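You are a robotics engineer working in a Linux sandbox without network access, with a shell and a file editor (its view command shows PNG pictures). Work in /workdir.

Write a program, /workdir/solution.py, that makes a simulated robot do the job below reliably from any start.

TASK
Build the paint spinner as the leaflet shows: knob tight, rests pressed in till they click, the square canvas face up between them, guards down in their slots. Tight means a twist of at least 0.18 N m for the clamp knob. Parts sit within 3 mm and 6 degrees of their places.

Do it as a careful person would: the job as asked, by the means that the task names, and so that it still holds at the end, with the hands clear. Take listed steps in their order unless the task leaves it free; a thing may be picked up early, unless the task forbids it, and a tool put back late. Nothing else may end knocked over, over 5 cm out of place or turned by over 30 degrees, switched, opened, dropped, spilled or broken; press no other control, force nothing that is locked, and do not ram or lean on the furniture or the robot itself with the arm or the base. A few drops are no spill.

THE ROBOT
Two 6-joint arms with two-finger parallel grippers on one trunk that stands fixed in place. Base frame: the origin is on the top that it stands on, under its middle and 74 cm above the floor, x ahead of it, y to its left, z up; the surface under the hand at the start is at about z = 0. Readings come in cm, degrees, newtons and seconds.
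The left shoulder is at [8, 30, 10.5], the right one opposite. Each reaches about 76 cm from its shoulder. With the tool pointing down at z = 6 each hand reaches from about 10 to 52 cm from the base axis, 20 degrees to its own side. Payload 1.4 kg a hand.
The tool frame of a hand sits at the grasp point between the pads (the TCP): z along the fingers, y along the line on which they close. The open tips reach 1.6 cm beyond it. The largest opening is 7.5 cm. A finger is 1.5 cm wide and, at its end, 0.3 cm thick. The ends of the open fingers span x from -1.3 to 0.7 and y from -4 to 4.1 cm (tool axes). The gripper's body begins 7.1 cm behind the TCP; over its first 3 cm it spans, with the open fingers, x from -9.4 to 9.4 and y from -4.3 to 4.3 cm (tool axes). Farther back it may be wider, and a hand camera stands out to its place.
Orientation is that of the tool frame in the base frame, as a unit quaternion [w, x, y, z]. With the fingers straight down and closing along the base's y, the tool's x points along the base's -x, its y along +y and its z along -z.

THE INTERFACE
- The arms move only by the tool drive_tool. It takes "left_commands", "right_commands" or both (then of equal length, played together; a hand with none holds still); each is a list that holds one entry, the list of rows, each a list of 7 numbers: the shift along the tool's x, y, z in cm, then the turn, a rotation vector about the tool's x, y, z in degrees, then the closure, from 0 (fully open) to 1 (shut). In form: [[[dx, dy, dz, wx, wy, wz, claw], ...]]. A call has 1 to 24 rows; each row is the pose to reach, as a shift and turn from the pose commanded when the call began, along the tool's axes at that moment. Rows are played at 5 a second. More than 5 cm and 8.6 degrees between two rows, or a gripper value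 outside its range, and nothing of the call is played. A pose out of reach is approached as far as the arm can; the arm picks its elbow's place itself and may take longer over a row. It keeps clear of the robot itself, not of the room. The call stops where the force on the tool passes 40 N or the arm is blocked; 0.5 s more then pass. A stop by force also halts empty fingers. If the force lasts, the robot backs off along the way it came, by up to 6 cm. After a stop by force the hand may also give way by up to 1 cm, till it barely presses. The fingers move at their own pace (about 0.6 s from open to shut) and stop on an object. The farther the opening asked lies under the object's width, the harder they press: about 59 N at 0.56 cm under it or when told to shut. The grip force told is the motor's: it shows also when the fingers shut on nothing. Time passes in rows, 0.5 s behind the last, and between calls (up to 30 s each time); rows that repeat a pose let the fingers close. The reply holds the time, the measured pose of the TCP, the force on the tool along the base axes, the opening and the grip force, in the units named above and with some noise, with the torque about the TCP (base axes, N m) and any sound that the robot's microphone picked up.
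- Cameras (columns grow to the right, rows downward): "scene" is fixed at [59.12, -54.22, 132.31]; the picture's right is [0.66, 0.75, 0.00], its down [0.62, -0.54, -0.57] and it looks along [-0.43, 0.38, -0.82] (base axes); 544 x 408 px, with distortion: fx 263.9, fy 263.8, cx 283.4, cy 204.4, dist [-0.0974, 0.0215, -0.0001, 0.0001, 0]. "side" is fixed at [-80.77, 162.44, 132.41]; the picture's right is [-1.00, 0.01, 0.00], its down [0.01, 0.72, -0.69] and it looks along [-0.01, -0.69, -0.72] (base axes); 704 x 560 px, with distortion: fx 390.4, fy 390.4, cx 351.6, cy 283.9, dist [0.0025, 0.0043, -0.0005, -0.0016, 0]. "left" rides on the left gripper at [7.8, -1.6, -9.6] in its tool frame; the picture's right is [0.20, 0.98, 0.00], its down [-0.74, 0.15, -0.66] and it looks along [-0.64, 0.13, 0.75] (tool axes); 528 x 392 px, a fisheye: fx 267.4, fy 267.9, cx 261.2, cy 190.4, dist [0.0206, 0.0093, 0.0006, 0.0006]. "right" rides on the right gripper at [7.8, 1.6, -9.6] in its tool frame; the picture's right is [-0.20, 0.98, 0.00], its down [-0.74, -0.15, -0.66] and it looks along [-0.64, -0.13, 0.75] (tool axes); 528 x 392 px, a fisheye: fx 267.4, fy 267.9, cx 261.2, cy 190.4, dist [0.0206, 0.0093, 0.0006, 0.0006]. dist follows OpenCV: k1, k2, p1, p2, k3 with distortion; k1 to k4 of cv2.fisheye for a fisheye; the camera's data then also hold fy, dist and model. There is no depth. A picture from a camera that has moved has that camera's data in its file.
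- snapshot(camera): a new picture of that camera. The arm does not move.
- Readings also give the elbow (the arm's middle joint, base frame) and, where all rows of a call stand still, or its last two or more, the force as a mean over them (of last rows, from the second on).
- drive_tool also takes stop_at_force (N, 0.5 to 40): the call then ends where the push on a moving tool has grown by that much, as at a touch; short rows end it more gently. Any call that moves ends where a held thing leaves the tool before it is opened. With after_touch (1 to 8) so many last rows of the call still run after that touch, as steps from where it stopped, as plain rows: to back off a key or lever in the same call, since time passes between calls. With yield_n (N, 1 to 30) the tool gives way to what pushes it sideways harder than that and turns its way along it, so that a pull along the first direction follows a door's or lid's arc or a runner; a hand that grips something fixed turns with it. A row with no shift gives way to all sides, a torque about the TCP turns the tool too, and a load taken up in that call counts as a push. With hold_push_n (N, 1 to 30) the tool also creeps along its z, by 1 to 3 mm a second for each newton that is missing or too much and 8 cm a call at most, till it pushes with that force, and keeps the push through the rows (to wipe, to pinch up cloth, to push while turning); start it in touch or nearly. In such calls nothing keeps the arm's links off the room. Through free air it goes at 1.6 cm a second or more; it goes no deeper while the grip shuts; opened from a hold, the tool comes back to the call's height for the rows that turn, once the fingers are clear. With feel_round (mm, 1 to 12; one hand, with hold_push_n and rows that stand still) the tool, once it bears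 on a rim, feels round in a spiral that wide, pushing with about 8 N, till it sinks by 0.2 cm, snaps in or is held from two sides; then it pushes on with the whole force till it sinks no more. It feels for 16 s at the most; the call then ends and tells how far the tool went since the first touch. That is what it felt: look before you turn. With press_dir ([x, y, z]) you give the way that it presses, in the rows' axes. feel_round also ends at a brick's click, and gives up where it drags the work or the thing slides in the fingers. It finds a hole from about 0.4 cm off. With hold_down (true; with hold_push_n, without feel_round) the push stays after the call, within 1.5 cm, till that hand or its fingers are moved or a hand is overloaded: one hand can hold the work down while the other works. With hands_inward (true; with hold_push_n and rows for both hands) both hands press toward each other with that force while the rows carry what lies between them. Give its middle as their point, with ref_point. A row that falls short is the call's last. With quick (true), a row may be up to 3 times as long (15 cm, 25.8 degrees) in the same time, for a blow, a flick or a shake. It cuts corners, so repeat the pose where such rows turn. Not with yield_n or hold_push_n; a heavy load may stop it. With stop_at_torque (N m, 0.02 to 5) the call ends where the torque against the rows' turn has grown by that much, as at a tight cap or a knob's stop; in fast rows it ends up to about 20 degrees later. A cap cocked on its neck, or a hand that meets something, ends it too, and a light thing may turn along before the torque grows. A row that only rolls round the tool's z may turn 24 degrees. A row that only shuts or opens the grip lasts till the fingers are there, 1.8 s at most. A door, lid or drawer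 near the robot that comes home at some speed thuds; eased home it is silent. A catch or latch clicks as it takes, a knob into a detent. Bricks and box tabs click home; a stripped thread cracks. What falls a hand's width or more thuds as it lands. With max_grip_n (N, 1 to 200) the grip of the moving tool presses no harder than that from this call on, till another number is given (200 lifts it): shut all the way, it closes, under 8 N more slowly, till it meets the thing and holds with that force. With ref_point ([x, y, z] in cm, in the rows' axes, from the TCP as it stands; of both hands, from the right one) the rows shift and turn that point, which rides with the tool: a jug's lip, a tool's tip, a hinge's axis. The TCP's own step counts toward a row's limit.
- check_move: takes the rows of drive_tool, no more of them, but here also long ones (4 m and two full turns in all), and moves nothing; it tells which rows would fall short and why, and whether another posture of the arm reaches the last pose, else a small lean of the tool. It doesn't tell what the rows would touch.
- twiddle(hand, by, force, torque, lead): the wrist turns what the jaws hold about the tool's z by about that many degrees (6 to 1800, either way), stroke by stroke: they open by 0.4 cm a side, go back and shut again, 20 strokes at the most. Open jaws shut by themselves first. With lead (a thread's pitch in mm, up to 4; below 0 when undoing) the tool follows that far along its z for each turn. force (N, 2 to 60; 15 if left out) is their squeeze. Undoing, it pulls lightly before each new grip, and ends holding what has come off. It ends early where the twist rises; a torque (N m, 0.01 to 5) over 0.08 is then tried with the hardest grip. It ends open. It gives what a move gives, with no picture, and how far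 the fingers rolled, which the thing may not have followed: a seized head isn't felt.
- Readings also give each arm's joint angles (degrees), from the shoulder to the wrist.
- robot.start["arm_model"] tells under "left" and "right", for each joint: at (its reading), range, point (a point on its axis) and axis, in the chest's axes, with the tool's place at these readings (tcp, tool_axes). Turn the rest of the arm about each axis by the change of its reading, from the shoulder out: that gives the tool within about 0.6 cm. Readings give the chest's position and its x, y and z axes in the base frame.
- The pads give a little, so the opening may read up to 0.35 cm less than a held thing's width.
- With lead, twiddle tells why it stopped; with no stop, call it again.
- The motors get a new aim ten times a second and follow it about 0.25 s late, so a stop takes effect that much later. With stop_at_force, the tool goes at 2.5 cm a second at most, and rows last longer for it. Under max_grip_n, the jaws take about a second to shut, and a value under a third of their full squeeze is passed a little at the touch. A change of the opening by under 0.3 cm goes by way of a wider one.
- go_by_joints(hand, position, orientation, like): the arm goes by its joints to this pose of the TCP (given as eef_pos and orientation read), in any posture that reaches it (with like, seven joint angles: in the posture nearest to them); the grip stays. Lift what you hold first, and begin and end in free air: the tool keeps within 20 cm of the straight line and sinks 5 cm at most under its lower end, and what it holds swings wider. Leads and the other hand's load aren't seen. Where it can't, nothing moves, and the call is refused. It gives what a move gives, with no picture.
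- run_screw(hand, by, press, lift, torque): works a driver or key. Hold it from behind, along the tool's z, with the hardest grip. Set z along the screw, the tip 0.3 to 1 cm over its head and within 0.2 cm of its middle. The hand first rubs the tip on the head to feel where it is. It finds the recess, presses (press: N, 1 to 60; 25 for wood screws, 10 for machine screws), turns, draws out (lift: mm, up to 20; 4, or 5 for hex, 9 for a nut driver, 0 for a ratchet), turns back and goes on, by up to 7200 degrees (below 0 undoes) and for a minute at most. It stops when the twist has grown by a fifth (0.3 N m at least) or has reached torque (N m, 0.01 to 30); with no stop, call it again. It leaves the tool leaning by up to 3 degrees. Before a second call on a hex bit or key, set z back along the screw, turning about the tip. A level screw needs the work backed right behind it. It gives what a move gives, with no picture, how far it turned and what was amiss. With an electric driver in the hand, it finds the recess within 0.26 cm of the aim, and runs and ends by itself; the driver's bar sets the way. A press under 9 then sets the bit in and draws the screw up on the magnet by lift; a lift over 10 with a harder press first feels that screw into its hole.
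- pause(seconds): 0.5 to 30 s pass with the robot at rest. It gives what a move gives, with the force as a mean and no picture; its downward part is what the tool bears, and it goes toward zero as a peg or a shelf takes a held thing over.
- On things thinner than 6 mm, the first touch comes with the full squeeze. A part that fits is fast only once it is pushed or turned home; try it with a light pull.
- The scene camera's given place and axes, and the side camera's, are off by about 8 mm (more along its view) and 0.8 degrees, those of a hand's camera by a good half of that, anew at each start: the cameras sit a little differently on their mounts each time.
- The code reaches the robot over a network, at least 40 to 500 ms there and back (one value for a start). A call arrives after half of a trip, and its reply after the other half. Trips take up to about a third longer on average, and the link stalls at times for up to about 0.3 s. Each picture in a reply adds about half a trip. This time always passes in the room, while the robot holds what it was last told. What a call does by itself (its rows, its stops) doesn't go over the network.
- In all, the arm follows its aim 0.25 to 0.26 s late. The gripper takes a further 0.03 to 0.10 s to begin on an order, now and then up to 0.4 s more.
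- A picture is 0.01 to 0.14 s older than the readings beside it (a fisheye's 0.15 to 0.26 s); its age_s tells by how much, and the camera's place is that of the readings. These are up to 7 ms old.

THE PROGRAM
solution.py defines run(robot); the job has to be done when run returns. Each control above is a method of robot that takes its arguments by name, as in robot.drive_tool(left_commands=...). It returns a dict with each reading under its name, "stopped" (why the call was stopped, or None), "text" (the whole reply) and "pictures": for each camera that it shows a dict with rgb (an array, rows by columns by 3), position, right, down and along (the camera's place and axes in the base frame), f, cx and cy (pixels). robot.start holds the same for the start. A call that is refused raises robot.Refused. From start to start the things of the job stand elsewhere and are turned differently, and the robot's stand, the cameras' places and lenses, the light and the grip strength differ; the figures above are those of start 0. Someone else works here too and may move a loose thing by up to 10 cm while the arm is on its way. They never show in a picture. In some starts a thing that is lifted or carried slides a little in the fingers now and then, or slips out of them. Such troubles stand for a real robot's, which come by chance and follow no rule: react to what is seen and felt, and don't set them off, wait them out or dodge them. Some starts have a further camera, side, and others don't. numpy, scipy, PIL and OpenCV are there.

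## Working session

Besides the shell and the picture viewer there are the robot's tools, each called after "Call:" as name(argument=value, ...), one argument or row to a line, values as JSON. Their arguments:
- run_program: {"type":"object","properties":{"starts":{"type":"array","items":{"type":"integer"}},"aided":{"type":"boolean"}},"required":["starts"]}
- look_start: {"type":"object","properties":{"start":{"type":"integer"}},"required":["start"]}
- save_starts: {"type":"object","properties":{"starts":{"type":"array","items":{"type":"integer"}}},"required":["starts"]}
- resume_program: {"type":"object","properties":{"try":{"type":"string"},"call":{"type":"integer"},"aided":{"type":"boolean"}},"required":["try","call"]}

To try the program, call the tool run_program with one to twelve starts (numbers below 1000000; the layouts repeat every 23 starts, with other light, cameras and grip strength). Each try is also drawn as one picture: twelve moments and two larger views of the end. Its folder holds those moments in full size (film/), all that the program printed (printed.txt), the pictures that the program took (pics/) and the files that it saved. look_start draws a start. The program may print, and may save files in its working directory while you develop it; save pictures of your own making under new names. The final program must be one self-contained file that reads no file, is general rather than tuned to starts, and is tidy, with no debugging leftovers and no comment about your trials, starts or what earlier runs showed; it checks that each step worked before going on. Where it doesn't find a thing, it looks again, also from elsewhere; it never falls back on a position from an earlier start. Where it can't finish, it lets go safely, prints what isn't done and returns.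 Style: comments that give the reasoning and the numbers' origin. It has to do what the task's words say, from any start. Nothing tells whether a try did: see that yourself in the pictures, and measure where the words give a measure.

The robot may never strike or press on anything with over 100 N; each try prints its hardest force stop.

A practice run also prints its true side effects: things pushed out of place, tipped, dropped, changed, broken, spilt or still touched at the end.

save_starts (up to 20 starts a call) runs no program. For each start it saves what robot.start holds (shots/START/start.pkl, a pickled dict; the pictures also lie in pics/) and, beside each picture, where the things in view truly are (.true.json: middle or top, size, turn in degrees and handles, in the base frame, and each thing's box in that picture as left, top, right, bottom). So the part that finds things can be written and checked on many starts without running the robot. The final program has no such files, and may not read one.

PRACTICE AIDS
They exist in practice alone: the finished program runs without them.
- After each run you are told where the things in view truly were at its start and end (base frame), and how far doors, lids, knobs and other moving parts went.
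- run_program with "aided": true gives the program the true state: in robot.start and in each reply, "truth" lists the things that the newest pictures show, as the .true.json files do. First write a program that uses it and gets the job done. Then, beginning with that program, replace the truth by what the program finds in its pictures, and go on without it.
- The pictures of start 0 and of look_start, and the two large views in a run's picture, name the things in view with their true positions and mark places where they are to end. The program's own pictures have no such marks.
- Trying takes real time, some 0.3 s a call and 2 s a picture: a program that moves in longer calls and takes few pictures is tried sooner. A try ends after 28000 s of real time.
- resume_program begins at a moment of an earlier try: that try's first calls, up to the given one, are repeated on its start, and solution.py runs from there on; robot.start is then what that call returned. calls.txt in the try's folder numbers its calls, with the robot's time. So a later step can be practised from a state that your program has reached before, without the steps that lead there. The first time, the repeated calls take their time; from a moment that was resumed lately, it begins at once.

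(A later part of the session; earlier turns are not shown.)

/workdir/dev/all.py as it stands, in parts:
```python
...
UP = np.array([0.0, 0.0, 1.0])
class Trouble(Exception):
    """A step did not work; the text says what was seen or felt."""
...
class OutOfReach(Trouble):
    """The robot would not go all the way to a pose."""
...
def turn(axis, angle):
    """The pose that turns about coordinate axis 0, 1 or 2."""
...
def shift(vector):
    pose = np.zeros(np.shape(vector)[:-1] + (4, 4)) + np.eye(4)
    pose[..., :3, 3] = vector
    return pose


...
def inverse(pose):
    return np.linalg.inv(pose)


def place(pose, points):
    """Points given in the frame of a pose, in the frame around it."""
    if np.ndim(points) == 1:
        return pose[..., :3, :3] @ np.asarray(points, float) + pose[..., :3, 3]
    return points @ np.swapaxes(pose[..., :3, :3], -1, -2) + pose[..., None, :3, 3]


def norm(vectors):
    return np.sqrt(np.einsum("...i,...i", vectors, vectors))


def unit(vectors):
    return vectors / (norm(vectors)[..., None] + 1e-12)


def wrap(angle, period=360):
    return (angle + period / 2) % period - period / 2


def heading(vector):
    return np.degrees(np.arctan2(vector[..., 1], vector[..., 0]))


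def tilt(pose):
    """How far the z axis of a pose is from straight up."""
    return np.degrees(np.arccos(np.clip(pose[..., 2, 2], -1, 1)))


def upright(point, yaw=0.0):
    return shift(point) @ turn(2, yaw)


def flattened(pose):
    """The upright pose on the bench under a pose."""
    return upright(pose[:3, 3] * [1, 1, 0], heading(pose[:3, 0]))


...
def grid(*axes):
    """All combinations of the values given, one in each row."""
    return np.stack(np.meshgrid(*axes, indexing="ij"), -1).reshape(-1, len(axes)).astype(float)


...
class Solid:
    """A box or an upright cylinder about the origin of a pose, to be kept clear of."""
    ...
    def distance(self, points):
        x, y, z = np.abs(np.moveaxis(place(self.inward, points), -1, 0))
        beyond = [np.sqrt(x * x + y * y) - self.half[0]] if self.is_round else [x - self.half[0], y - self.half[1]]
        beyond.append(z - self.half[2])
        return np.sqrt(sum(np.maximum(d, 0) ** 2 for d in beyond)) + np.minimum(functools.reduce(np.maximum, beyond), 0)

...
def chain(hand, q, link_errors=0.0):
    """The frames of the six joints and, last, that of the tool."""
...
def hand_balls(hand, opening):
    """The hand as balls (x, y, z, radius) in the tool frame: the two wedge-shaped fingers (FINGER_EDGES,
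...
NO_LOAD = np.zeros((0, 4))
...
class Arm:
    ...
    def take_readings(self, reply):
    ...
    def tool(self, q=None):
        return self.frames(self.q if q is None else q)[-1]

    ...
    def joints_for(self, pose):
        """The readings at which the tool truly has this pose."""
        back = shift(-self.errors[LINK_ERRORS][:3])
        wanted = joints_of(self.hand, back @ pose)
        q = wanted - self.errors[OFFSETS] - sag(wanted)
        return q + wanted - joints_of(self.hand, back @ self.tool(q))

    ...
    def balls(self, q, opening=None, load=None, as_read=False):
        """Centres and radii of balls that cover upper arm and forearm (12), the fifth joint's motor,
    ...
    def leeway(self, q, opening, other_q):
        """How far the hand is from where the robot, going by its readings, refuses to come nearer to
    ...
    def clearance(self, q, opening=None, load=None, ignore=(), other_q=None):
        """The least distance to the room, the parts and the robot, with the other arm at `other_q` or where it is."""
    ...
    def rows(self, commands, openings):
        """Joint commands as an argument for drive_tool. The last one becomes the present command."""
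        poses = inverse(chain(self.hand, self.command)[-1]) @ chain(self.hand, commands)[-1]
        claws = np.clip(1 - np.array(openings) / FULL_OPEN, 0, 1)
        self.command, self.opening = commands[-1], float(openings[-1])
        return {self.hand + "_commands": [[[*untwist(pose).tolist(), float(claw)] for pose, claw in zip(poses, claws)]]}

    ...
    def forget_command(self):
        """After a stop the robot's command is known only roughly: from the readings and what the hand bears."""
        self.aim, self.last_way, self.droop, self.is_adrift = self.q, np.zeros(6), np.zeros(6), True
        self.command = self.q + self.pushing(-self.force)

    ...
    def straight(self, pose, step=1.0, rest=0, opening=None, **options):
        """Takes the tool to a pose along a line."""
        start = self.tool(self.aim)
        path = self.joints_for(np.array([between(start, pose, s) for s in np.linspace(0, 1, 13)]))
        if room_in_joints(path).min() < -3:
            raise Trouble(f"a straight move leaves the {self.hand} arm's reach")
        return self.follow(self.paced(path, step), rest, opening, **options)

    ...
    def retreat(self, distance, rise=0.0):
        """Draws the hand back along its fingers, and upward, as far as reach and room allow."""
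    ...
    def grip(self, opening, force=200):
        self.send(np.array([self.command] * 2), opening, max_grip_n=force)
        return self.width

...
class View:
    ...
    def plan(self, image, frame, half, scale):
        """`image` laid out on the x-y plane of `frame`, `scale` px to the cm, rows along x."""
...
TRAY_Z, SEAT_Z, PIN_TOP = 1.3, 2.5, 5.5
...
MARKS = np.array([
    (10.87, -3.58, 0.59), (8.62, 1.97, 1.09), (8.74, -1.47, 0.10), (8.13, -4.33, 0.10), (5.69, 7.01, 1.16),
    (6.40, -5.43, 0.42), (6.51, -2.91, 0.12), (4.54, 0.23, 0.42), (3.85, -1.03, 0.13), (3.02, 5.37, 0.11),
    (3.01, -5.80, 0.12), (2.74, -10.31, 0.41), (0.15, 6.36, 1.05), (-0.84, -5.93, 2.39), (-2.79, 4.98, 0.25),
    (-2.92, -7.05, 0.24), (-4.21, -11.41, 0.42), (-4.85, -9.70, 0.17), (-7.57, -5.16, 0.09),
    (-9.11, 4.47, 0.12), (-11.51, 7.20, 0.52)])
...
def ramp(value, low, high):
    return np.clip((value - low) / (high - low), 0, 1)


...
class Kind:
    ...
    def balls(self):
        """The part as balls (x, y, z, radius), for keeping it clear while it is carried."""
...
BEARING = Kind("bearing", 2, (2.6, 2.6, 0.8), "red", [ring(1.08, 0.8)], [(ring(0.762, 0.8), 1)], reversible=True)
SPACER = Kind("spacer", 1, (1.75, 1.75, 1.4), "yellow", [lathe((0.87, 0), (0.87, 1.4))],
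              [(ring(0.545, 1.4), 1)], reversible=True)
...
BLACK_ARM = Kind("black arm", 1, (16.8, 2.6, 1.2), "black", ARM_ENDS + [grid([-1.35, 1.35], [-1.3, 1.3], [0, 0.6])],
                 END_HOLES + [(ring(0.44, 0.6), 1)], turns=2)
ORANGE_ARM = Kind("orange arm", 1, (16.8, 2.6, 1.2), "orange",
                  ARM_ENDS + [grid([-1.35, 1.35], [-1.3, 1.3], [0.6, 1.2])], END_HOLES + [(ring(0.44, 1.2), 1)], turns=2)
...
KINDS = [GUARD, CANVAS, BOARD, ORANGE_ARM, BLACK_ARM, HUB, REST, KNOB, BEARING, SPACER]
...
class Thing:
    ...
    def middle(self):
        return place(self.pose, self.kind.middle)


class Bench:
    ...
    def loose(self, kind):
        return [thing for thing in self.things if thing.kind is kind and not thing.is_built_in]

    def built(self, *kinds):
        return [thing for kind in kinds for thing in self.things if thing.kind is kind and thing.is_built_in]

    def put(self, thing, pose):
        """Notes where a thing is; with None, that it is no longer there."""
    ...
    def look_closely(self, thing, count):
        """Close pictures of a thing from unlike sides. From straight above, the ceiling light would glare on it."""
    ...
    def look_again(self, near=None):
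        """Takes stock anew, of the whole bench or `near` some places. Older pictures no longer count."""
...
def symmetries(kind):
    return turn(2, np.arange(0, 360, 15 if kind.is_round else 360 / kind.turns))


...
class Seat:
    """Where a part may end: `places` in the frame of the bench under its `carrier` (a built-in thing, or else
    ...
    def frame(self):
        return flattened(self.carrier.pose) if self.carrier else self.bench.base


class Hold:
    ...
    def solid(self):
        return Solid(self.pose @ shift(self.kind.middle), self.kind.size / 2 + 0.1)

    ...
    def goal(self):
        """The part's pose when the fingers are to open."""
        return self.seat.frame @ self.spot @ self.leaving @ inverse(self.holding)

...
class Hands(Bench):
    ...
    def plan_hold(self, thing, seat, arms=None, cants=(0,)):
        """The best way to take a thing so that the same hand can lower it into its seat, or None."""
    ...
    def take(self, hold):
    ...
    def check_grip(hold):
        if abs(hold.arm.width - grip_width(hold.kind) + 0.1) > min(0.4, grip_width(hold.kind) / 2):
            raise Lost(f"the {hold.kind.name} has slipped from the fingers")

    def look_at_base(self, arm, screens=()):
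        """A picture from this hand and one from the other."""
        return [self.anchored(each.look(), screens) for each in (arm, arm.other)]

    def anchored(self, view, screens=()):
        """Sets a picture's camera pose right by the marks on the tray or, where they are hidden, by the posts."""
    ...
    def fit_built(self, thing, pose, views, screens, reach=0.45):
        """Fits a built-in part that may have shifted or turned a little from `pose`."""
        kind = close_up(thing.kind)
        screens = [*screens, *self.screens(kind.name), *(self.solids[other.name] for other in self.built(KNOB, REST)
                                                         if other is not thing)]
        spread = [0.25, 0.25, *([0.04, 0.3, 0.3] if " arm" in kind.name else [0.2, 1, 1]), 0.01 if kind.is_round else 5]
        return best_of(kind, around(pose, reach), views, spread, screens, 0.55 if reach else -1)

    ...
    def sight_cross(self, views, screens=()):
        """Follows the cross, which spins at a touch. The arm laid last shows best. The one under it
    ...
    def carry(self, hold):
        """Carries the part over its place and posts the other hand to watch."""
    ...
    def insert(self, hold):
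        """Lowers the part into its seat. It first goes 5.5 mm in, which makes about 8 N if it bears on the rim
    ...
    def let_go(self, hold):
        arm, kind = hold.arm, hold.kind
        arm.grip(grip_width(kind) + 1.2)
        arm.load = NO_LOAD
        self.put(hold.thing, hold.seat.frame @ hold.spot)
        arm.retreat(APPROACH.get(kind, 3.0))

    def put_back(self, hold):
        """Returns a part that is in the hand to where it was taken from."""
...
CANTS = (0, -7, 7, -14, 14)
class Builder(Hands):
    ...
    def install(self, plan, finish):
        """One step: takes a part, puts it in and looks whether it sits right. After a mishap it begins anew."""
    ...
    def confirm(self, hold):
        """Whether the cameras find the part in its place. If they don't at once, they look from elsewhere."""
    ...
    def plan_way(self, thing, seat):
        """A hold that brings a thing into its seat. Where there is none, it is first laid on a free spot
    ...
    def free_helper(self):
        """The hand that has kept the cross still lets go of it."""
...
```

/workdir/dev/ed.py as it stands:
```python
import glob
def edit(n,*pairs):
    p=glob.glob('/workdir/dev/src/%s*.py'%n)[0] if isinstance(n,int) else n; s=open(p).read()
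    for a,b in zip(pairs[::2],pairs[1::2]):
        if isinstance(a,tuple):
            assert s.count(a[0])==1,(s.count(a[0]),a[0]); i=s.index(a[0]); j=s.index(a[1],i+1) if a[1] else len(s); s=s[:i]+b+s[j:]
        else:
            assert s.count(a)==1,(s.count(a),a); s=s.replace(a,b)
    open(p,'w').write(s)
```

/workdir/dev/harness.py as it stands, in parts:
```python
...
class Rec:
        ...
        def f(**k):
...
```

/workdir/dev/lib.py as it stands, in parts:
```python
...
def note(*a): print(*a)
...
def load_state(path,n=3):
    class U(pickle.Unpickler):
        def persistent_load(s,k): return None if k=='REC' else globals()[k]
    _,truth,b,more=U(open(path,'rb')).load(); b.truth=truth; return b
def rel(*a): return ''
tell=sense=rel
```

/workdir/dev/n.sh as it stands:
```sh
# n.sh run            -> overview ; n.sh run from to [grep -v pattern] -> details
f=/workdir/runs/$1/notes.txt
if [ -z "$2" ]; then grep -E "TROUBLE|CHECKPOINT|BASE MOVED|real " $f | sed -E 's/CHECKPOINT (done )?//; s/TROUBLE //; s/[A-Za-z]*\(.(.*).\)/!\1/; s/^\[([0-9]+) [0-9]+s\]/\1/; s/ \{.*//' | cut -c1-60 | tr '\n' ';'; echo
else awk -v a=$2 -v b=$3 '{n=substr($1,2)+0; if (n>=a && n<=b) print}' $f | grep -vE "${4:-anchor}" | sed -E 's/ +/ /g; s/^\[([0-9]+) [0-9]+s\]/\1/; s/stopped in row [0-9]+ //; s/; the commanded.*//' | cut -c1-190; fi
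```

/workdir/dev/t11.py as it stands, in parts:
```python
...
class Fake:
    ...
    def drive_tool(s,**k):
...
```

```bash
cd /workdir && sh dev/n.sh 023_start36; grep -n "would meet" runs/023_start36/notes.txt | head -8 | cut -c1-330; python3 - <<'E'
import pickle,numpy as np
np.set_printoptions(precision=2,suppress=True,linewidth=170)
L=pickle.load(open('runs/023_start36/log.pkl','rb'))
c=0
for i,(n,k,r) in enumerate(L):
    if 'would meet' in r.get('text','') or (c and c<9):
        c+=1
        if n=='drive_tool':
            h=[x for x in k if 'commands' in x][0]; R=np.array(k[h][0]); print(i,h[:1],len(R),R[0],R[-1],'MEET' if 'would meet' in r['text'] else '',np.array(r[h[:-9]+'_joint angles']))
        if c>12: break
E
```

```text
86 survey;244 !the right arm falls short of a pose;250 !the right arm falls short of a pose;257 !there is no free way for the right arm;263 !there is no free way for the right arm;268 !the right arm falls short of a pose;274 !the right arm falls short of a pose;278 real 794 cpu 193;
78:[244 622s] text: right hand out of reach, approached as far as the arm can: row 6 (row 6: the arm would meet the robot's body; short by 0.5 cm and 0.0 degrees)
82:[250 640s] text: right hand out of reach, approached as far as the arm can: row 5 (row 5: the arm would meet the robot's body; short by 0.7 cm and 0.0 degrees)
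84:[252 642s] text: right hand out of reach, approached as far as the arm can: row 2 (row 2: the arm would meet the robot's body; short by 0.8 cm and 1.0 degrees)
86:[253 652s] text: right hand out of reach, approached as far as the arm can: row 1 (row 1: the arm would meet the robot's body; short by 0.4 cm and 0.0 degrees)
87:[255 657s] text: right hand out of reach, approached as far as the arm can: row 1 (row 1: the arm would meet the robot's body; short by 0.4 cm and 0.0 degrees)
88:[256 658s] text: right hand out of reach, approached as far as the arm can: row 1 (row 1: the arm would meet the robot's body; short by 0.4 cm and 0.0 degrees)
89:[257 658s] text: right hand out of reach, approached as far as the arm can: row 1 (row 1: the arm would meet the robot's body; short by 0.4 cm and 0.0 degrees)
91:[259 660s] text: right hand out of reach, approached as far as the arm can: row 1 (row 1: the arm would meet the robot's body; short by 0.4 cm and 0.0 degrees)
244 r 10 [-0.01  0.03  0.24 -0.19  0.2  -0.15  0.57] [-0.02  0.03  2.98 -0.57  0.77 -0.29  0.57] MEET [-29.6 -21.1   0.  145.5  64.3  73.2 -49.5]
245 r 2 [-0.    0.    0.   -0.    0.   -0.    0.57] [-0.    0.    0.   -0.    0.   -0.    0.57]  [-29.6 -21.1   0.  145.5  64.3  73.2 -49.5]
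246 r 9 [ 0.08 -0.07 -0.4   0.27  0.2  -0.38  0.57] [ 0.2  -0.08 -3.68  0.34  0.4  -0.38  0.57]  [-33.6 -21.7   0.  137.9  73.5  73.4 -53.2]
247 r 11 [-0.03  0.08 -0.24 -0.01 -0.01 -0.    0.57] [-0.58  1.52 -4.73 -0.   -0.01 -0.    0.57]  [-33.7 -23.2   0.  127.5  85.4  73.5 -53.4]
248 r 7 [-0.19 -0.39  1.2  -0.07 -2.03 -0.16  0.51] [ 0.64 -1.51  5.99  0.47 -6.75 -0.25  0.51]  [-38.6 -26.4   0.  142.6  71.   69.9 -57.4]
250 r 10 [-0.02  0.1   0.24 -0.16  0.13  0.76  0.51] [-0.11  0.08  3.06 -0.57  0.37  0.94  0.51] MEET [-35.6 -25.2   0.  145.9  65.9  69.6 -54.2]
251 r 2 [ 0.    0.    0.   -0.    0.    0.    0.51] [ 0.    0.    0.   -0.    0.    0.    0.51]  [-35.6 -25.2   0.  145.9  65.9  69.6 -54.2]
252 r 9 [ 0.16 -0.12 -0.39  0.41  0.48 -0.41  0.51] [ 0.28 -0.1  -3.65  0.33  0.76 -0.37  0.51] MEET [-35.9 -25.3   0.  145.9  66.   69.6 -54.2]
253 r 7 [ 0.09  0.01 -0.42  0.06  0.14 -0.39  0.51] [ 0.27  0.04 -1.89  0.2   0.2  -0.69  0.51] MEET [-36.  -25.3   0.  145.8  66.   69.6 -54.2]
255 r 7 [ 0.1   0.01 -0.42  0.06  0.17 -0.4   0.51] [ 0.29  0.08 -1.86  0.13  0.28 -0.75  0.51] MEET [-36.  -25.3   0.  145.7  66.   69.6 -54.2]
256 r 7 [ 0.1   0.02 -0.42  0.06  0.17 -0.4   0.51] [ 0.3   0.09 -1.85  0.11  0.29 -0.74  0.51] MEET [-36.  -25.3   0.  145.7  66.   69.6 -54.2]
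257 r 7 [ 0.1   0.02 -0.41  0.06  0.17 -0.4   0.51] [ 0.31  0.09 -1.84  0.11  0.29 -0.74  0.51] MEET [-36.  -25.3   0.  145.7  66.   69.6 -54.2]
```

```bash
cd /workdir && cat dev/t10.py | head -40; ls runs | grep -E "^01[23]"; python3 - <<'E'
import sys; sys.path.insert(0,'dev')
from lib import *
for q in ([-29.6,-21.1,145.5,64.3,-16.8,-49.5],[-35.6,-25.2,145.9,65.9,-20.4,-54.2],[-38.6,-26.4,142.6,71,-20.1,-57.4]):
    q=np.array(q); f=chain('right',q); B=hand_balls('right',3.2)
    c=place(f[6],B[:,:3]); print(place(inverse(f[0]),c[-5:-2]).ravel(), place(inverse(f[1]),c[-5:-2]).ravel(), c[-5])
E
```

```text
exec(open('/workdir/dev/lib.py').read())
import re,collections
r=_R(); r.start=pickle.load(open('/workdir/shots/3/start.pkl','rb')); b=Bench(r); D={}
for s in (0,10):
  for h,k,w,p,o,t in pickle.load(open('/workdir/runs/013_start%d/checks.pkl'%s,'rb')):
    x=re.search(r'\(row (\d+): ([^;]*);',t); D[s,k,w]=(b.left if h=='left' else b.right,p,o,int(x.group(1))-1 if x else 24,x.group(2)[:30] if x else 'ok')
if __name__=='__main__':
    print(collections.Counter((v[0].hand,k[2],v[4]) for k,v in D.items()))
    print(sorted(collections.Counter(D[s,k,3.0][3]-v[3] for (s,k,w),v in D.items() if w==7.5 and v[3]<24).items()))
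012_start0
012_start10
013_start0
013_start10
[ 4.51 -5.96  0.89  7.7  -4.8   3.5  10.62 -3.53  5.24] [ 2.67 -5.96 -0.08  6.58 -4.8   1.21  9.92 -3.53  1.78] [  6.98 -37.41  11.39]
[ 4.49 -6.06  0.58  7.42 -4.89  3.47 10.13 -3.57  5.48] [ 2.5  -6.06 -0.53  6.39 -4.89  0.83  9.69 -3.57  1.5 ] [  6.13 -37.54  11.08]
[ 4.83 -6.54  2.18  7.67 -5.23  5.1  10.29 -3.76  7.13] [ 3.5  -6.54  0.69  7.34 -5.23  2.04 10.59 -3.76  2.7 ] [  5.69 -38.12  12.68]
```

```bash
cd /workdir && python3 - <<'E'
import sys; sys.path.insert(0,'dev')
from ed import edit
edit(20,'''        """Foot, shoulder and upper arm as boxes, fitted to the answers of check_move."""''','''        """Foot, shoulder, its motor and upper arm as boxes, fitted to where the robot keeps clear of itself."""''',
'''                Solid(f[1] @ shift(13 * UP), [2.4, 1.5, 15])]''','''                Solid(f[1], [2.8, 2.7, 2.8]), Solid(f[1] @ shift(13 * UP), [2.4, 1.5, 15])]''',
'''                if "would meet" in self.reply["text"] or np.abs(commands[-1] - self.q).max() > 6:
                    raise OutOfReach(f"the {self.hand} arm falls short of a pose")
        return False
''','''                if "would meet" in self.reply["text"]:
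                    self.back_off()
                    raise OutOfReach(f"the {self.hand} arm would meet the robot")
                if np.abs(commands[-1] - self.q).max() > 6:
                    raise OutOfReach(f"the {self.hand} arm falls short of a pose")
        return False

    def back_off(self):
        """At the limit that the robot keeps to itself it refuses most moves, so the hand steps right away from it."""
        q = self.joints_for(shift(unit(grid([-1, 0, 1], [-1, 0, 1], [0.3, 1]))) @ self.tool())
        step = q[(self.leeway(np.nan_to_num(q), None, self.other.q) + 0.5 * self.clearance(q)).argmax()] - self.q
        self.take_readings(self.robot.drive_tool(**self.rows(self.command + np.outer([1, 1], np.nan_to_num(step)), [self.opening] * 2)))
        self.forget_command()
''',
'''                # A command that only lies a little beyond a joint's stop does no harm.
                if "would meet" in self.reply["text"]:
                    self.back_off()
                    raise OutOfReach(f"the {self.hand} arm would meet the robot")
''','''                if "would meet" in self.reply["text"]:
                    self.back_off()
                    raise OutOfReach(f"the {self.hand} arm would meet the robot")
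                # A command that only lies a little beyond a joint's stop does no harm.
''')
edit(70,('    def install(self','    def confirm(self'),'''    def install(self, plan, finish):
        """One step: takes a part, puts it in and looks whether it sits right. After a mishap it begins anew."""
        troubles, before = ["it does not stay in its place"], len(self.built(*KINDS))
        for _ in range(10):
            hold = None
            try:
                hold = plan()
                note('==', hold.thing.name, hold.arm.hand, hold.cost, hold.taking[:3, 2], hold.taking[:3, 3], hold.opening, rel(self, hold.goal))
                self.take(hold)
                self.carry(hold)
                (finish if hold.seat.is_final else self.set_down)(hold)
                self.let_go(hold)
                self.free_helper()
                if hold.seat.is_final:
                    self.confirm(hold)
            except Trouble as trouble:
                note('TROUBLE', repr(trouble))
                self.recover(hold, trouble)
                troubles.append(str(trouble))
                if not hold and troubles.count(str(trouble)) > 2:
                    break
            if len(self.built(*KINDS)) > before:
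                return
        raise Trouble(troubles[-1])

    def recover(self, hold, trouble):
        """Empties the hands, draws them back, and looks at what has become of the part."""
        self.free_helper()
        if not hold:
            return
        arm, is_lost = hold.arm, isinstance(trouble, Lost)
        if len(arm.load) and not is_lost:
            try:
                self.put_back(hold)
            except Trouble:
                is_lost = True
                with contextlib.suppress(Trouble):
                    self.check_grip(hold)
                    arm.straight(shift(-hold.pose[2, 3] * UP) @ arm.tool(arm.aim), 0.5, 1, stop_at_force=8)
        arm.load, last_held = NO_LOAD, arm.tool()[:3, 3]
        with contextlib.suppress(Trouble):
            arm.grip(min(hold.opening, arm.width + 1))
            arm.retreat(3.5)
            arm.retreat(0, 5)
        hold.thing.is_sure &= isinstance(trouble, OutOfReach)
        if is_lost:
            self.look_again(np.array([hold.source[:3, 3], last_held]))
        for thing in self.things:
            if thing.kind is hold.kind and norm(thing.pose[:3, 3] - hold.source[:3, 3]) < 1:
                thing.bad_grasps = hold.thing.bad_grasps + [hold.source @ hold.taking]

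''',
('    def confirm(self','    def plan_way'),'''    def confirm(self, hold):
        """A part counts as built in when the cameras find it in its place. If they don't at once, they look
        from elsewhere, and at last all round."""
        thing = hold.thing
        thing.is_built_in = True
        views = self.look_at_base(hold.arm)
        for _ in range(3):
            self.sight_cross(views, self.arms)
            home = thing.pose
            pose, score = self.fit_built(thing, home, views, self.arms)
            note('confirm', thing.name, score, rel(self, pose), tell(thing.kind))
            if score > 0.25 and norm((pose - home)[:3, 3]) < 0.6 and tilt(pose) < 4:
                return
            views = [self.anchored(view) for view in self.look_closely(thing, 2)]
        self.put(thing, None)
        self.look_again(np.array([thing.middle, hold.source[:3, 3]]))
        for found in self.loose(thing.kind):
            found.is_built_in = norm(found.middle - thing.middle) < 0.6

''')
edit(60,'''        self.put(hold.thing, None)
        balls''','''        self.put(hold.thing, None)
        hold.thing.is_built_in = False
        balls''')
E
python3 - <<'E'
import sys; sys.path.insert(0,'/workdir/dev')
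import os; os.chdir('/workdir')
from lib import *
import inspect; 
b=load_state('dev/data/023_start36_241.state')
b=b[0] if isinstance(b,tuple) else b
print([(t.name,t.middle.round(1),round(float(tilt(t.pose)))) for t in b.things if t.kind in (BEARING,SPACER,ORANGE_ARM)])
for t in b.loose(BEARING):
    h=b.plan_way(t,Seat(b,None,shift(SEAT_Z*UP)@symmetries(BEARING),PIN_TOP-SEAT_Z)); T=h.source@h.taking
    print(t.name,h.arm.hand,h.cost,h.seat.is_final,h.arm.joints_for(T),h.taking[:3,2],T[:3,2],h.opening,h.arm.caution,h.arm.leeway(h.arm.joints_for(T),h.opening,h.arm.other.parked))
E
```

```text
[('orange arm 219', array([ 18.4, -23.5,   0.6]), 0), ('spacer 235', array([ 32.8, -36.2,   0.8]), 89), ('bearing 246', array([ 16.3, -32. ,   1.2]), 44)]
bearing 246 right 11.037189418962877 True [-28.98 -21.19 146.98  62.32 -16.84 -48.59] [-0.59  0.1  -0.8 ] [ 0.03  0.33 -0.94] 3.2 -0.5 0.10934820523478717
```

```bash
cd /workdir && sed -n 1,112p dev/src/40_parts.py; grep -n "MARK" dev/src/30_view.py | head
```

```text
# --------------------------------------------------------------- the parts

def ramp(value, low, high):
    return np.clip((value - low) / (high - low), 0, 1)


# How much a colour is like a part's, from r = ln(red / green), b = ln(blue / green) and the
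# brightness. The limits lie between the part under glare and the wood of bench and board.
WOOD = np.array([0.14, -0.25])
TINTS = {
    "wood": lambda r, b, light: ramp(np.hypot(r - WOOD[0], 0.8 * (b - WOOD[1] + 0.03)), 0.14, 0.09),
    "red": lambda r, b, light: ramp(np.minimum(r + 2 * b, r - 2.5 * b), 0.02, 0.18),
    "orange": lambda r, b, light: ramp(np.minimum(r + 0.5 * b - 0.15, -b - 0.12), 0, 0.12),
    "yellow": lambda r, b, light: ramp(np.minimum(-b - r - 0.22, 4 * r), 0, 0.22),
    "blue": lambda r, b, light: ramp(np.minimum(b, 0.25 - r), 0.15, 0.28),
    "teal": lambda r, b, light: ramp(-r - 2 * np.abs(b + 0.05), 0.08, 0.25),
    "pale": lambda r, b, light: ramp(np.abs(b - r + 0.04), 0.22, 0.1) * ramp(light, 50, 90),
    "brown": lambda r, b, light: ramp(r, 0.19, 0.27) * ramp(np.abs(r + b + 0.1), 0.35, 0.25),
    "white": lambda r, b, light: ramp(b - r, -0.22, -0.08) * ramp(light, 110, 170),
    "black": lambda r, b, light: ramp(b - r, -0.28, -0.14) * ramp(b - r, 0.2, 0.08) * ramp(light, 160, 120),
    "dark": lambda r, b, light: ramp(light + 150 * (r - b).clip(0), 200, 80),
    "any": lambda r, b, light: np.ones_like(light)}


def ring(radius, z, x=0.0):
    angles = np.linspace(0, 2 * np.pi, 28, endpoint=False)
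    return np.c_[np.cos(angles), np.sin(angles), 0 * angles] * radius / np.cos(np.pi / 28) + [x, 0, z]


def lathe(*profile):
    return np.vstack([ring(radius, z) for radius, z in profile])


class Kind:
    """A kind of part. Its origin is the middle of its body's underside; `size` is that body's and
    `pins` are (radius, from, to) of what stands out along z. It is recognised by the outline of
    convex `pieces` of one tint, with `holes` as (rim, the way that it faces in z). It stands at
    one of the `levels`: mostly on the bench, or 1.2 cm higher on the board or on one of the arms."""

    def __init__(self, name, count, size, tint, pieces, holes=(), pins=(), turns=None, reversible=False,
                 levels=(0, 1.2)):
        self.name, self.count, self.size, self.tint = name, count, np.array(size), tint
        self.pieces, self.holes, self.pins = pieces, holes, pins
        self.turns, self.reversible, self.levels = turns, reversible, levels
        self.is_round = turns is None
        self.middle = self.size[2] / 2 * UP

    def outline(self, eye):
        """Points along the outline as seen from `eye` (all in the part's frame), the outline's
        direction there, with the part on its right, and whether it is that of a hole."""
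        along = unit(self.middle - eye)
        right = unit(np.cross(along, [0.01, 0.02, 1]))
        axes = np.array([right, np.cross(along, right), along])

        def flat(points):
            p = (points - eye) @ axes.T
            return (p[:, :2] / np.maximum(p[:, 2:], 0.5)).astype(np.float32)

        shapes = self.pieces + [rim for rim, way in self.holes if way * unit(eye - rim[0])[2] > 0.3]
        hulls = [shape[cv2.convexHull(flat(shape), returnPoints=False)[:, 0]] for shape in shapes]
        found = []
        for number, hull in enumerate(hulls):
            is_hole = number >= len(self.pieces)
            sides = np.roll(hull, -1, 0) - hull
            counts = np.maximum(np.ceil(norm(sides) / 0.5), 3 if len(hull) < 9 else 1).astype(int)
            side = np.repeat(np.arange(len(hull)), counts)
            share = (np.arange(len(side)) - (np.cumsum(counts) - counts)[side] + 0.5) / counts[side]
            points = hull[side] + share[:, None] * sides[side]
            keep = np.ones(len(points), bool)
            for other in [] if is_hole else hulls[:number] + hulls[number + 1:len(self.pieces)]:
                corners = flat(other)
                edges, offsets = unit(np.roll(corners, -1, 0) - corners), flat(points)[:, None] - corners
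                keep &= (edges[:, 0] * offsets[..., 1] - edges[:, 1] * offsets[..., 0]).min(1) < -0.002
            found.append(np.c_[points, unit(sides[side]) * (-1 if is_hole else 1), np.full(len(side), is_hole)][keep])
        found = np.vstack(found)
        return found[:, :3], found[:, 3:6], found[:, 6] > 0

    def balls(self):
        """The part as balls (x, y, z, radius), for keeping it clear while it is carried."""
        radius = np.clip(self.size.min() / 2, 0.2, 0.8)
        reach = self.size / 2 - radius
        centres = grid(*[np.linspace(-r, r, int(np.ceil(r / 1.3)) + 1) for r in reach])
        if self.is_round:
            centres[:, :2] = unit(centres[:, :2]) * reach[0]
        pins = [(0, 0, z, r) for r, low, high in self.pins for z in (low + r, high - r)]
        return np.array([(*(centre + self.middle), radius) for centre in centres] + pins)

    def resting(self, point, axis, level):
        """The pose of a round part over `point` that touches the ground at `level`, its axis as given."""
        slant = np.arccos(np.clip(axis[2], -1, 1))
        height = level + self.size[0] / 2 * np.sin(slant) + self.middle[2] * abs(axis[2])
        return upright([*point[:2], height], heading(axis)) @ turn(1, np.degrees(slant)) @ shift(-self.middle)

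    def turned_over(self, pose):
        return pose @ shift(2 * self.middle) @ turn(0, 180)


class Sheet(Kind):
    """A thin plate: besides its outline, both borders of each narrow face that looks at the camera count."""

    def outline(self, eye):
        half, found = self.size / 2, []
        for axis, way, side in itertools.product((0, 2), (-1, 1), (-1, 1)):
            if way * (eye - self.middle)[axis] > half[axis] + 1 or side * eye[1] > 0:
                # The corners are rounded, so the last 1.2 cm of each edge are left out.
                along = np.eye(3)[2 - axis]
                steps = np.arange(1.2 - half @ along, half @ along - 1.2, 0.4)
                points = self.middle + half * (way * np.eye(3)[axis] + [0, side, 0]) + np.outer(steps, along)
                found.append(np.c_[points, np.outer(np.sign(np.cross(along, points - eye) @ [0, side, 0]), along)])
        # Right before the camera, an edge may lie too many pixels off to be found.
        found = np.vstack(found)
107:MARKS = np.array([
113:MARK_POINTS = np.c_[MARKS[:, :2], np.full(len(MARKS), TRAY_Z)]
189:    for i, j in itertools.combinations(np.flatnonzero(MARKS[:, 2] > 0.55), 2):
190:        span = MARK_POINTS[j] - MARK_POINTS[i]
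191:        like = [np.flatnonzero(np.abs(np.log(areas / MARKS[k, 2])) < 0.6) for k in (i, j)]
195:                        @ shift(-(MARK_POINTS[i] + MARK_POINTS[j]) / 2))
196:                gaps = norm(place(pose, MARK_POINTS)[:, None] - spots).min(1)
233:        gaps = norm(place(base, MARK_POINTS)[:, None] - spots)
236:        used = (gaps.min(1) < gate) & (np.abs(areas[nearest] - MARKS[:, 2]) < 0.13 + 0.17 * MARKS[:, 2])
239:            return view.pixels(MARK_POINTS[used], inverse(seen @ twist(e))) - pixels[nearest[used]]
```

```bash
cd /workdir && sed -n 113,285p dev/src/40_parts.py; sed -n 104,113p dev/src/30_view.py
```

```text
        found = found[norm(found[:, :3] - eye) > 5]
        return found[:, :3], found[:, 3:], np.zeros(len(found), bool)


# Heights of the parts' undersides in the finished spinner, the stud's top and pitch, and the parts'
# sizes, all as measured in close pictures from the hands.
HUB_Z, ARM_Z, KNOB_Z, CANVAS_Z = 2.85, 6.45, 7.65, 9.25
STUD_TOP, PITCH = 9.05, 0.125
HOLE_AT = 7.08
END_HOLES = [(ring(0.32, 1.2, x), 1) for x in (-HOLE_AT, HOLE_AT)]
ARM_ENDS = [grid([1.35 * s, 8.4 * s], [-1.3, 1.3], [0, 1.2]) for s in (-1, 1)]
BEARING = Kind("bearing", 2, (2.6, 2.6, 0.8), "red", [ring(1.08, 0.8)], [(ring(0.762, 0.8), 1)], reversible=True)
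SPACER = Kind("spacer", 1, (1.75, 1.75, 1.4), "yellow", [lathe((0.87, 0), (0.87, 1.4))],
              [(ring(0.545, 1.4), 1)], reversible=True)
HUB = Kind("hub", 1, (4, 4, 3.6), "pale", [ring(2, 3.6), lathe((0.4, 3.6), (0.4, 6.1))], pins=[(0.4, 3.6, 6.2)])
# Its sides mirror the bench, so it is told by its top. From close by, its whole outline counts.
HUB_BODY = Kind("hub", 1, HUB.size, "any", [lathe((2, 0), (2, 3.6)), HUB.pieces[1]])
BLACK_ARM = Kind("black arm", 1, (16.8, 2.6, 1.2), "black", ARM_ENDS + [grid([-1.35, 1.35], [-1.3, 1.3], [0, 0.6])],
                 END_HOLES + [(ring(0.44, 0.6), 1)], turns=2)
ORANGE_ARM = Kind("orange arm", 1, (16.8, 2.6, 1.2), "orange",
                  ARM_ENDS + [grid([-1.35, 1.35], [-1.3, 1.3], [0.6, 1.2])], END_HOLES + [(ring(0.44, 1.2), 1)], turns=2)
KNOB = Kind("knob", 1, (3.15, 3.15, 1.9), "blue", [lathe((1.57, 0), (1.57, 1.68), (1.33, 1.9))], [(ring(0.45, 0), -1)])
REST = Kind("rest", 4, (2.8, 2.8, 1.6), "yellow", [lathe((1.4, 0), (1.4, 1.6)), lathe((0.5, 1.6), (0.5, 2.1), (0.27, 2.8))],
            pins=[(0.3, -0.9, 0), (0.5, 1.6, 2.8)])
CANVAS = Kind("canvas", 1, (12.7, 12.7, 1.8), "teal", [grid([-6.35, 6.35], [-6.35, 6.35], [0, 1.8])], turns=4,
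              levels=[3.3])
GUARD = Kind("guard", 4, (21.6, 0.4, 13), "white", [grid([-10.3, 10.3], [-0.2, 0.2], [13])], turns=2, levels=[1])
# In the stand a guard is told by its bright top edge. Once it is free, its whole outline counts.
GUARD_FACE = Sheet("guard", 4, GUARD.size, "any", [grid([-10.8, 10.8], [-0.2, 0.2], [0, 13])], turns=2)
BOARD = Kind("board", 1, (17.5, 17.5, 1.2), "brown", [grid([-8.73, 8.73], [-8.73, 8.73], [0, 1.2])], turns=4, levels=[0])
POSTS = Kind("posts", 1, (2 * BASE_HALF, 2 * BASE_HALF, 2 * POST_TOP), "dark",
             [grid(*[[POST_INNER, BASE_HALF]] * 2, [TRAY_Z, POST_TOP]) * [*corner, 1] for corner in grid([-1, 1], [-1, 1])], turns=4)
KINDS = [GUARD, CANVAS, BOARD, ORANGE_ARM, BLACK_ARM, HUB, REST, KNOB, BEARING, SPACER]


def trace(kind, pose, view, reach, screens=()):
    """Looks for the part's edges within `reach` pixels of where `pose` puts them. Returns the
    outline's points, their normals in the picture, how far out the edges lie, how well each one
    fits, and the share of the outline that shows."""
    eye = place(inverse(pose), view.eye)
    face = kind.turned_over(np.eye(4)) if kind.reversible and eye[2] < kind.middle[2] else np.eye(4)
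    points, directions, is_hole = kind.outline(place(face, eye))
    points, directions = place(face, points), directions @ face[:3, :3].T
    keep = view.shows(place(pose, points))
    for solid in screens:
        keep &= ~solid.hides(view.eye, place(pose, points))
    if keep.sum() < 8:
        return None
    points, directions, is_hole = points[keep], directions[keep], is_hole[keep, None]
    at = view.pixels(place(pose, points))
    tangents = unit(view.pixels(place(pose, points + 0.01 * directions)) - at)
    normals = np.c_[tangents[:, 1], -tangents[:, 0]]
    # Profiles across the outline in quarter pixels; a side's colour is taken 1.5 px off the edge.
    steps = np.arange(-int(4 * reach) - 6, int(4 * reach) + 7) / 4
    colours = sample(view.smooth, at[:, None] + steps[:, None] * normals[:, None]).astype(np.float32) / 64
    like, light = view.likeness(kind.tint, colours), colours.mean(2) + 20
    if kind is BEARING:
        # Its red seal lies between steel rings that may be dark or glaring, so only redness counts.
        colours = colours @ np.array([[1], [-1.7], [0.7]], np.float32) * 2
    slope = (4 * norm(ndimage.gaussian_filter1d(colours, 2.5, axis=1, order=1, mode="nearest"))
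             / light.mean(1, keepdims=True))[:, 6:-6]
    drop = np.clip(like[:, :-12] - like[:, 12:], 0, 1)
    darker = ramp(light[:, :-12] / light[:, 12:], 1.03, 1.3)
    expected = np.maximum(drop, np.where(is_hole, darker * (kind is not BEARING), 0.4 * like[:, :-12]))
    steps, rows = steps[6:-6], np.arange(len(points))
    best = (np.sqrt(slope) * (0.2 + expected) * (1 - 0.5 * (steps / reach) ** 2)).argmax(1)
    # The tint tells which edge it is, and the steepest slope nearby where exactly that lies.
    best = np.where(np.abs(steps - steps[best, None]) <= 1, slope, 0).argmax(1)
    merit = ramp(slope[rows, best], 0.01, 0.06) * (0.15 + 0.85 * ramp(expected[rows, best], 0, 0.6))
    return points, normals, steps[best], merit, keep.mean()


def fit_part(kind, pose, views, spread, reaches=(5, 3, 2), screens=()):
    """Moves a part's outline onto its edges in one or more pictures. `spread` says how far it may be
    from `pose`: cm along and degrees about its own axes. Returns the pose, and from 0 to 1 how well
    it fits. Of several cameras each may be off by its `doubt`, and blur may swell an outline."""
    start, slips = pose, np.zeros((len(views), 4))
    prior = np.r_[spread, np.ravel([[view.doubt if len(views) > 1 else 1e-3] * 3 + [0.3] for view in views])]
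    about = shift(kind.middle)
    for reach in (*reaches, 0):
        moved = np.r_[untwist(inverse(start @ about) @ pose @ about), slips.ravel()]
        information, gradient = np.diag(prior ** -2), moved / prior ** 2
        score, weight = 0.0, 1e-6
        for i, view in enumerate(views):
            seen = shift(slips[i, :3]) @ pose
            traced = trace(kind, seen, view, reach or 2.5, screens)
            if traced is None:
                continue
            points, normals, offsets, merit, shown = traced
            score += shown * np.mean(merit / (1 + (offsets / 1.2) ** 4))
            weight += shown
            moves = view.pixels(place(seen, points + 0.01 * np.eye(4, 3)[:, None]))
            pulls = ((moves[:3] - moves[3]) * normals).sum(2).T / 0.01
            jac = np.zeros((len(points), len(prior)))
            jac[:, :6] = np.c_[pulls, np.radians(np.cross(points - kind.middle, pulls))]
            jac[:, 6 + 4 * i:10 + 4 * i] = np.c_[pulls @ pose[:3, :3].T, np.ones(len(points))]
            misses, noise = offsets - slips[i, 3], 0.3 * max(reach, 1)
            trust = merit / (noise ** 2 + 0.36 * misses ** 2)
            information += jac.T @ (jac * trust[:, None])
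            gradient -= jac.T @ (misses * trust)
        if reach:
            step = -np.linalg.solve(information, gradient)
            pose = pose @ about @ twist(step[:6]) @ inverse(about)
            slips += step[6:].reshape(-1, 4)
    return pose, score / weight - 0.015 * np.sum((moved / prior)[6:] ** 2) / (4 * len(views) + 1)


def around(pose, reach):
    """A pose, and eight more `reach` cm around it."""
    return shift(grid([0, -reach, reach], [0, -reach, reach], [0])) @ pose


def along(pose, step):
    """A pose, and others that lie up to 3.6 cm along its x axis."""
    return pose @ shift(np.outer(sorted(np.arange(-3.6, 3.7, step), key=abs), [1, 0, 0]))


def best_of(kind, starts, views, spread, screens, enough=1.0):
    """The fit from the first of some poses or, unless that scores `enough`, a clearly better one from another."""
    fits = []
    for start in starts:
        fits.append(fit_part(kind, start, views, spread, (8, 5, 3, 2), screens))
        if fits[0][1] > enough:
            break
    return max(fits, key=lambda fit: fit[1] - 0.05 * min(norm((fit[0] - starts[0])[:3, 3]), 0.8))


PLAN_SCALE = 3


def plan_of(views, tint, xs, ys, z, screens=()):
    """How much the ground at height z has a tint, as the mean of the pictures that show it."""
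    points = grid(xs, ys, [z])
    total, weights = np.zeros(len(points)), np.full(len(points), 5.0)
    for view in views:
        near = np.flatnonzero(norm(points - view.eye) < min(60, 2.2 * (view.eye[2] - z)))
        near = near[view.shows(points[near])]
        for solid in screens:
            near = near[~solid.hides(view.eye, points[near])]
        columns, rows = np.round(view.pixels(points[near])).astype(int).T
        weight = np.minimum(view.focal[0] / norm(points[near] - view.eye), 12) ** 2
        total[near] += weight * view.likeness(tint, view.smooth[rows, columns] / np.float32(64))
        weights[near] += weight
    return (total / weights).reshape(len(xs), -1).astype(np.float32), weights.reshape(len(xs), -1) > 6


def likely_places(kind, views, low, high, count, screens=(), taken=()):
    """Upright poses outside the solids `taken` at which the pictures show a patch of the part's tint
    and size, best first."""
    xs, ys = (np.arange(a, b, 1 / PLAN_SCALE) for a, b in zip(low, high))
    half = np.abs(kind.pieces[0][:, :2]).max(0)
    span = np.arange(-int((norm(half) + 1.3) * PLAN_SCALE), int((norm(half) + 1.3) * PLAN_SCALE) + 1) / PLAN_SCALE
    options, responses = [], []
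    for level in kind.levels:
        plan = plan_of(views, kind.tint, xs, ys, level + kind.pieces[0][:, 2].mean(), screens)[0]
        for yaw in [0] if kind.is_round else np.arange(0, 360 / kind.turns, 2 if kind is GUARD else 4):
            body = Solid(turn(2, yaw), [*half, 9], kind.is_round)
            gap = body.distance(grid(span, span, [0])).reshape(len(span), -1)
            inside, around = gap < 0.05, (gap > 0.5) & (gap < 1.3)
            stencil = inside / inside.sum() - around / around.sum()
            responses.append(cv2.filter2D(plan, -1, stencil, borderType=cv2.BORDER_REPLICATE))
            options.append((level, yaw))
    best, which = np.max(responses, 0), np.argmax(responses, 0)
    for solid in taken:
        best[solid.distance(grid(xs, ys, [solid.pose[2, 3]])).reshape(best.shape) < 0.4] = 0
    poses = []
    while len(poses) < count and best.max() > 0.03:
        i, j = np.unravel_index(best.argmax(), best.shape)
        level, yaw = options[which[i, j]]
        poses.append(upright([xs[i], ys[j], level], yaw))
        best[Solid(poses[-1], [*half, 9]).distance(grid(xs, ys, [0])).reshape(best.shape) < 1.2] = 0
    return poses

TRAY_Z, SEAT_Z, PIN_TOP = 1.3, 2.5, 5.5
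BASE_HALF, POST_INNER, POST_TOP, SLOT_AT = 12.79, 10.14, 7.45, 11.8
# The paint marks printed on its tray, as the leaflet also shows them: x, y and area.
MARKS = np.array([
    (10.87, -3.58, 0.59), (8.62, 1.97, 1.09), (8.74, -1.47, 0.10), (8.13, -4.33, 0.10), (5.69, 7.01, 1.16),
    (6.40, -5.43, 0.42), (6.51, -2.91, 0.12), (4.54, 0.23, 0.42), (3.85, -1.03, 0.13), (3.02, 5.37, 0.11),
    (3.01, -5.80, 0.12), (2.74, -10.31, 0.41), (0.15, 6.36, 1.05), (-0.84, -5.93, 2.39), (-2.79, 4.98, 0.25),
    (-2.92, -7.05, 0.24), (-4.21, -11.41, 0.42), (-4.85, -9.70, 0.17), (-7.57, -5.16, 0.09),
    (-9.11, 4.47, 0.12), (-11.51, 7.20, 0.52)])
MARK_POINTS = np.c_[MARKS[:, :2], np.full(len(MARKS), TRAY_Z)]
```

```bash
cd /workdir && python3 - <<'E'
import sys; sys.path.insert(0,'dev')
from ed import edit
edit(70,('    def plan_way','    # Bearings, spacer'),'''    def plan_way(self, thing, seat):
        """A hold that brings a thing into its seat or, where there is none, one that makes way for that."""
        def beside():
            return next((self.plan_move(other, other.pose) for kind in (BLACK_ARM, ORANGE_ARM) for other in self.loose(kind)
                         if other is not thing and self.solids[other.name].distance(thing.middle) < 2), None)

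        direct = functools.partial(self.plan_hold, thing, seat, None, CANTS)
        move = functools.partial(self.plan_move, thing, seat.frame @ seat.places[seat.costs.argmin()])
        # How near to itself the robot goes is known to half a cm. Asking for too much only makes it stop short.
        for caution, plan, bearable in ((0.3, lambda: self.plan_hold(thing, seat), 4), (0.3, direct, 12), (-0.1, direct, 12),
                                        (0.3, move, 12), (0.3, beside, 12), (-0.5, direct, 99), (-0.5, move, 99)):
            self.left.caution = self.right.caution = caution
            hold = plan()
            if hold and hold.cost < bearable:
                thing.is_sure &= hold.thing is thing
                return hold
        raise Trouble(f"no hand can take the {thing.kind.name}")

    def plan_move(self, thing, like):
        """A hold that lays a thing on a free spot in front of the robot, turned about like a given pose, where either
        hand can take it anew. One that lies on its side goes so into the tray, pointing away from the right arm."""
        kind = thing.kind
        if tilt(thing.pose) > 60:
            x, y, yaw, slant = grid([-6, -3, 3, 6], [-6, -3, 0, 3, 6], range(0, 360, 30), [-90, 90]).T
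            spots = place(self.base, np.c_[x, y, 0 * x + TRAY_Z + kind.size[0] / 2])
            places = upright(spots, yaw) @ turn(1, slant) @ shift(-kind.middle)
            costs = (np.abs(wrap(yaw - heading(spots - self.right.foot), 180)) / 15
                     + 3 * ramp(cdist(np.c_[x, y], MARKS[:, :2]).min(1), 4, 2))
        else:
            x, y, yaw = grid([17, 21, 25], range(-24, 13, 6), range(0, 360, 30)).T
            places = upright(np.c_[x, y, 0 * x], yaw)
            costs = np.abs(wrap(yaw - heading(like[:3, 0]), 180)) / 20 * (not kind.is_round)
        gaps = np.min([solid.distance(place(places, kind.balls()[:, :3])).min(1) for name, solid in self.solids.items()
                       if not name.startswith(("bench", "tray", "clutter", thing.name))], 0)
        seat = Seat(self, None, inverse(self.base) @ places[gaps > 2], 1, (costs + 3 * ramp(gaps, 6, 2))[gaps > 2], False)
        return self.plan_hold(thing, seat, None, CANTS) if len(seat.places) else None

''')
E
ls dev/data/*.state; cat > /tmp/t.py <<'E'
import sys; sys.path.insert(0,'/workdir/dev')
import os; os.chdir('/workdir')
from lib import *
for f,k,z in [('023_start36_241',BEARING,SEAT_Z),('023_start47_124',SPACER,3.3),('023_start36_241',SPACER,3.3)]:
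  b=load_state('dev/data/%s.state'%f)
  b=b[0] if isinstance(b,tuple) else b
  t=b.loose(k)[0]
  for _ in range(3):
    t0=time.time(); h=b.plan_way(t,Seat(b,None,shift(z*UP)@symmetries(k),PIN_TOP-z)); T=h.source@h.taking
    print(f,h.thing.name,h.arm.hand,round(h.cost,1),h.seat.is_final,h.arm.joints_for(T).round(),h.taking[:3,2],T[:3,2],h.opening,h.arm.caution,h.way_out,h.goal[:3,3],h.goal[:3,2],round(time.time()-t0))
    if h.seat.is_final: break
    b.put(h.thing,h.seat.frame@h.spot)
    if h.thing is not t and k is BEARING: b.put(t,flattened(t.pose))
E
python3 /tmp/t.py
```

```text
dev/data/023_start36_241.state
dev/data/023_start47_124.state
023_start36_241 orange arm 219 right 2.7 False [ 42. -18. 144.  50.  -3. -46.] [ 0.1   0.   -0.99] [ 0.01  0.1  -0.99] 4.800000000000001 0.3 [2.13 1.23 1.72] [ 21. -24.   0.] [ 0. -0.  1.] 13
023_start36_241 bearing 246 right 1.5 True [-31. -13. 145.  59.  -5.  25.] [-0.21  0.   -0.98] [-0.11  0.18 -0.98] 3.7 0.3 [0. 0. 3.] [ 39.33 -18.59   2.5 ] [ 0. -0.  1.] 0
023_start47_124 spacer 128 right 14.8 False [ 49. -40. 158.  45.  32.  63.] [-0.81 -0.14 -0.57] [ 0.58 -0.15 -0.8 ] 2.85 -0.5 [0. 0. 3.] [ 29.29 -13.89   2.18] [-0.87 -0.5   0.  ] 40
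023_start47_124 spacer 128 right 7.5 False [ 36. -23. 153.   9.   4.   9.] [-0.74  0.   -0.67] [ 0.58  0.33 -0.74] 3.95 0.3 [0. 0. 3.] [ 29.29 -13.89   2.17] [-0.87 -0.5  -0.  ] 20
023_start47_124 spacer 128 right 7.5 False [ 36. -23. 153.   9.   4.   9.] [-0.74  0.   -0.67] [ 0.58  0.33 -0.74] 3.95 0.3 [0. 0. 3.] [ 29.29 -13.89   2.17] [-0.87 -0.5  -0.  ] 19
023_start36_241 spacer 235 right 12.1 False [-22. -15. 148.  14. -19. -31.] [-0.81  0.   -0.59] [ 0.59  0.13 -0.79] 3.95 -0.5 [0. 0. 3.] [ 33.93 -18.25   2.17] [-0.87 -0.5   0.  ] 31
023_start36_241 spacer 235 right 6.5 False [ 18. -21. 156.  -2.  -8. -10.] [-0.67  0.   -0.74] [ 0.64  0.37 -0.67] 3.95 0.3 [0. 0. 3.] [ 33.93 -18.25   2.17] [-0.87 -0.5  -0.  ] 16
023_start36_241 spacer 235 right 6.5 False [ 18. -21. 156.  -2.  -8. -10.] [-0.67  0.   -0.74] [ 0.64  0.37 -0.67] 3.95 0.3 [0. 0. 3.] [ 33.93 -18.25   2.17] [-0.87 -0.5  -0.  ] 16
```

```bash
cd /workdir && python3 - <<'E'
import json,glob
K={'ball bearing','brass spacer','spinner hub','black spinner arm','orange spinner arm','clamp knob','canvas rest','square canvas','splash guard','spinner base','spinner parts board'}
for s in range(23):
    T={}
    for f in glob.glob(f'shots/{s}/**/*.true.json',recursive=True):
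        J=json.load(open(f))
        for t in (J if isinstance(J,list) else [v for v in J.values() if isinstance(v,list)][0]): T[t['name'],tuple(t['centre'])]=t
    print(s,[(n,[round(x) for x in c[:2]]) for (n,c),t in T.items() if n not in K and c[0]<34 and -36<c[1]<24])
E
```

```text
0 []
1 []
2 []
3 []
4 []
5 []
6 []
7 []
8 []
9 []
10 []
11 []
12 []
13 []
14 []
15 []
16 []
17 []
18 []
19 []
20 []
21 []
22 []
```

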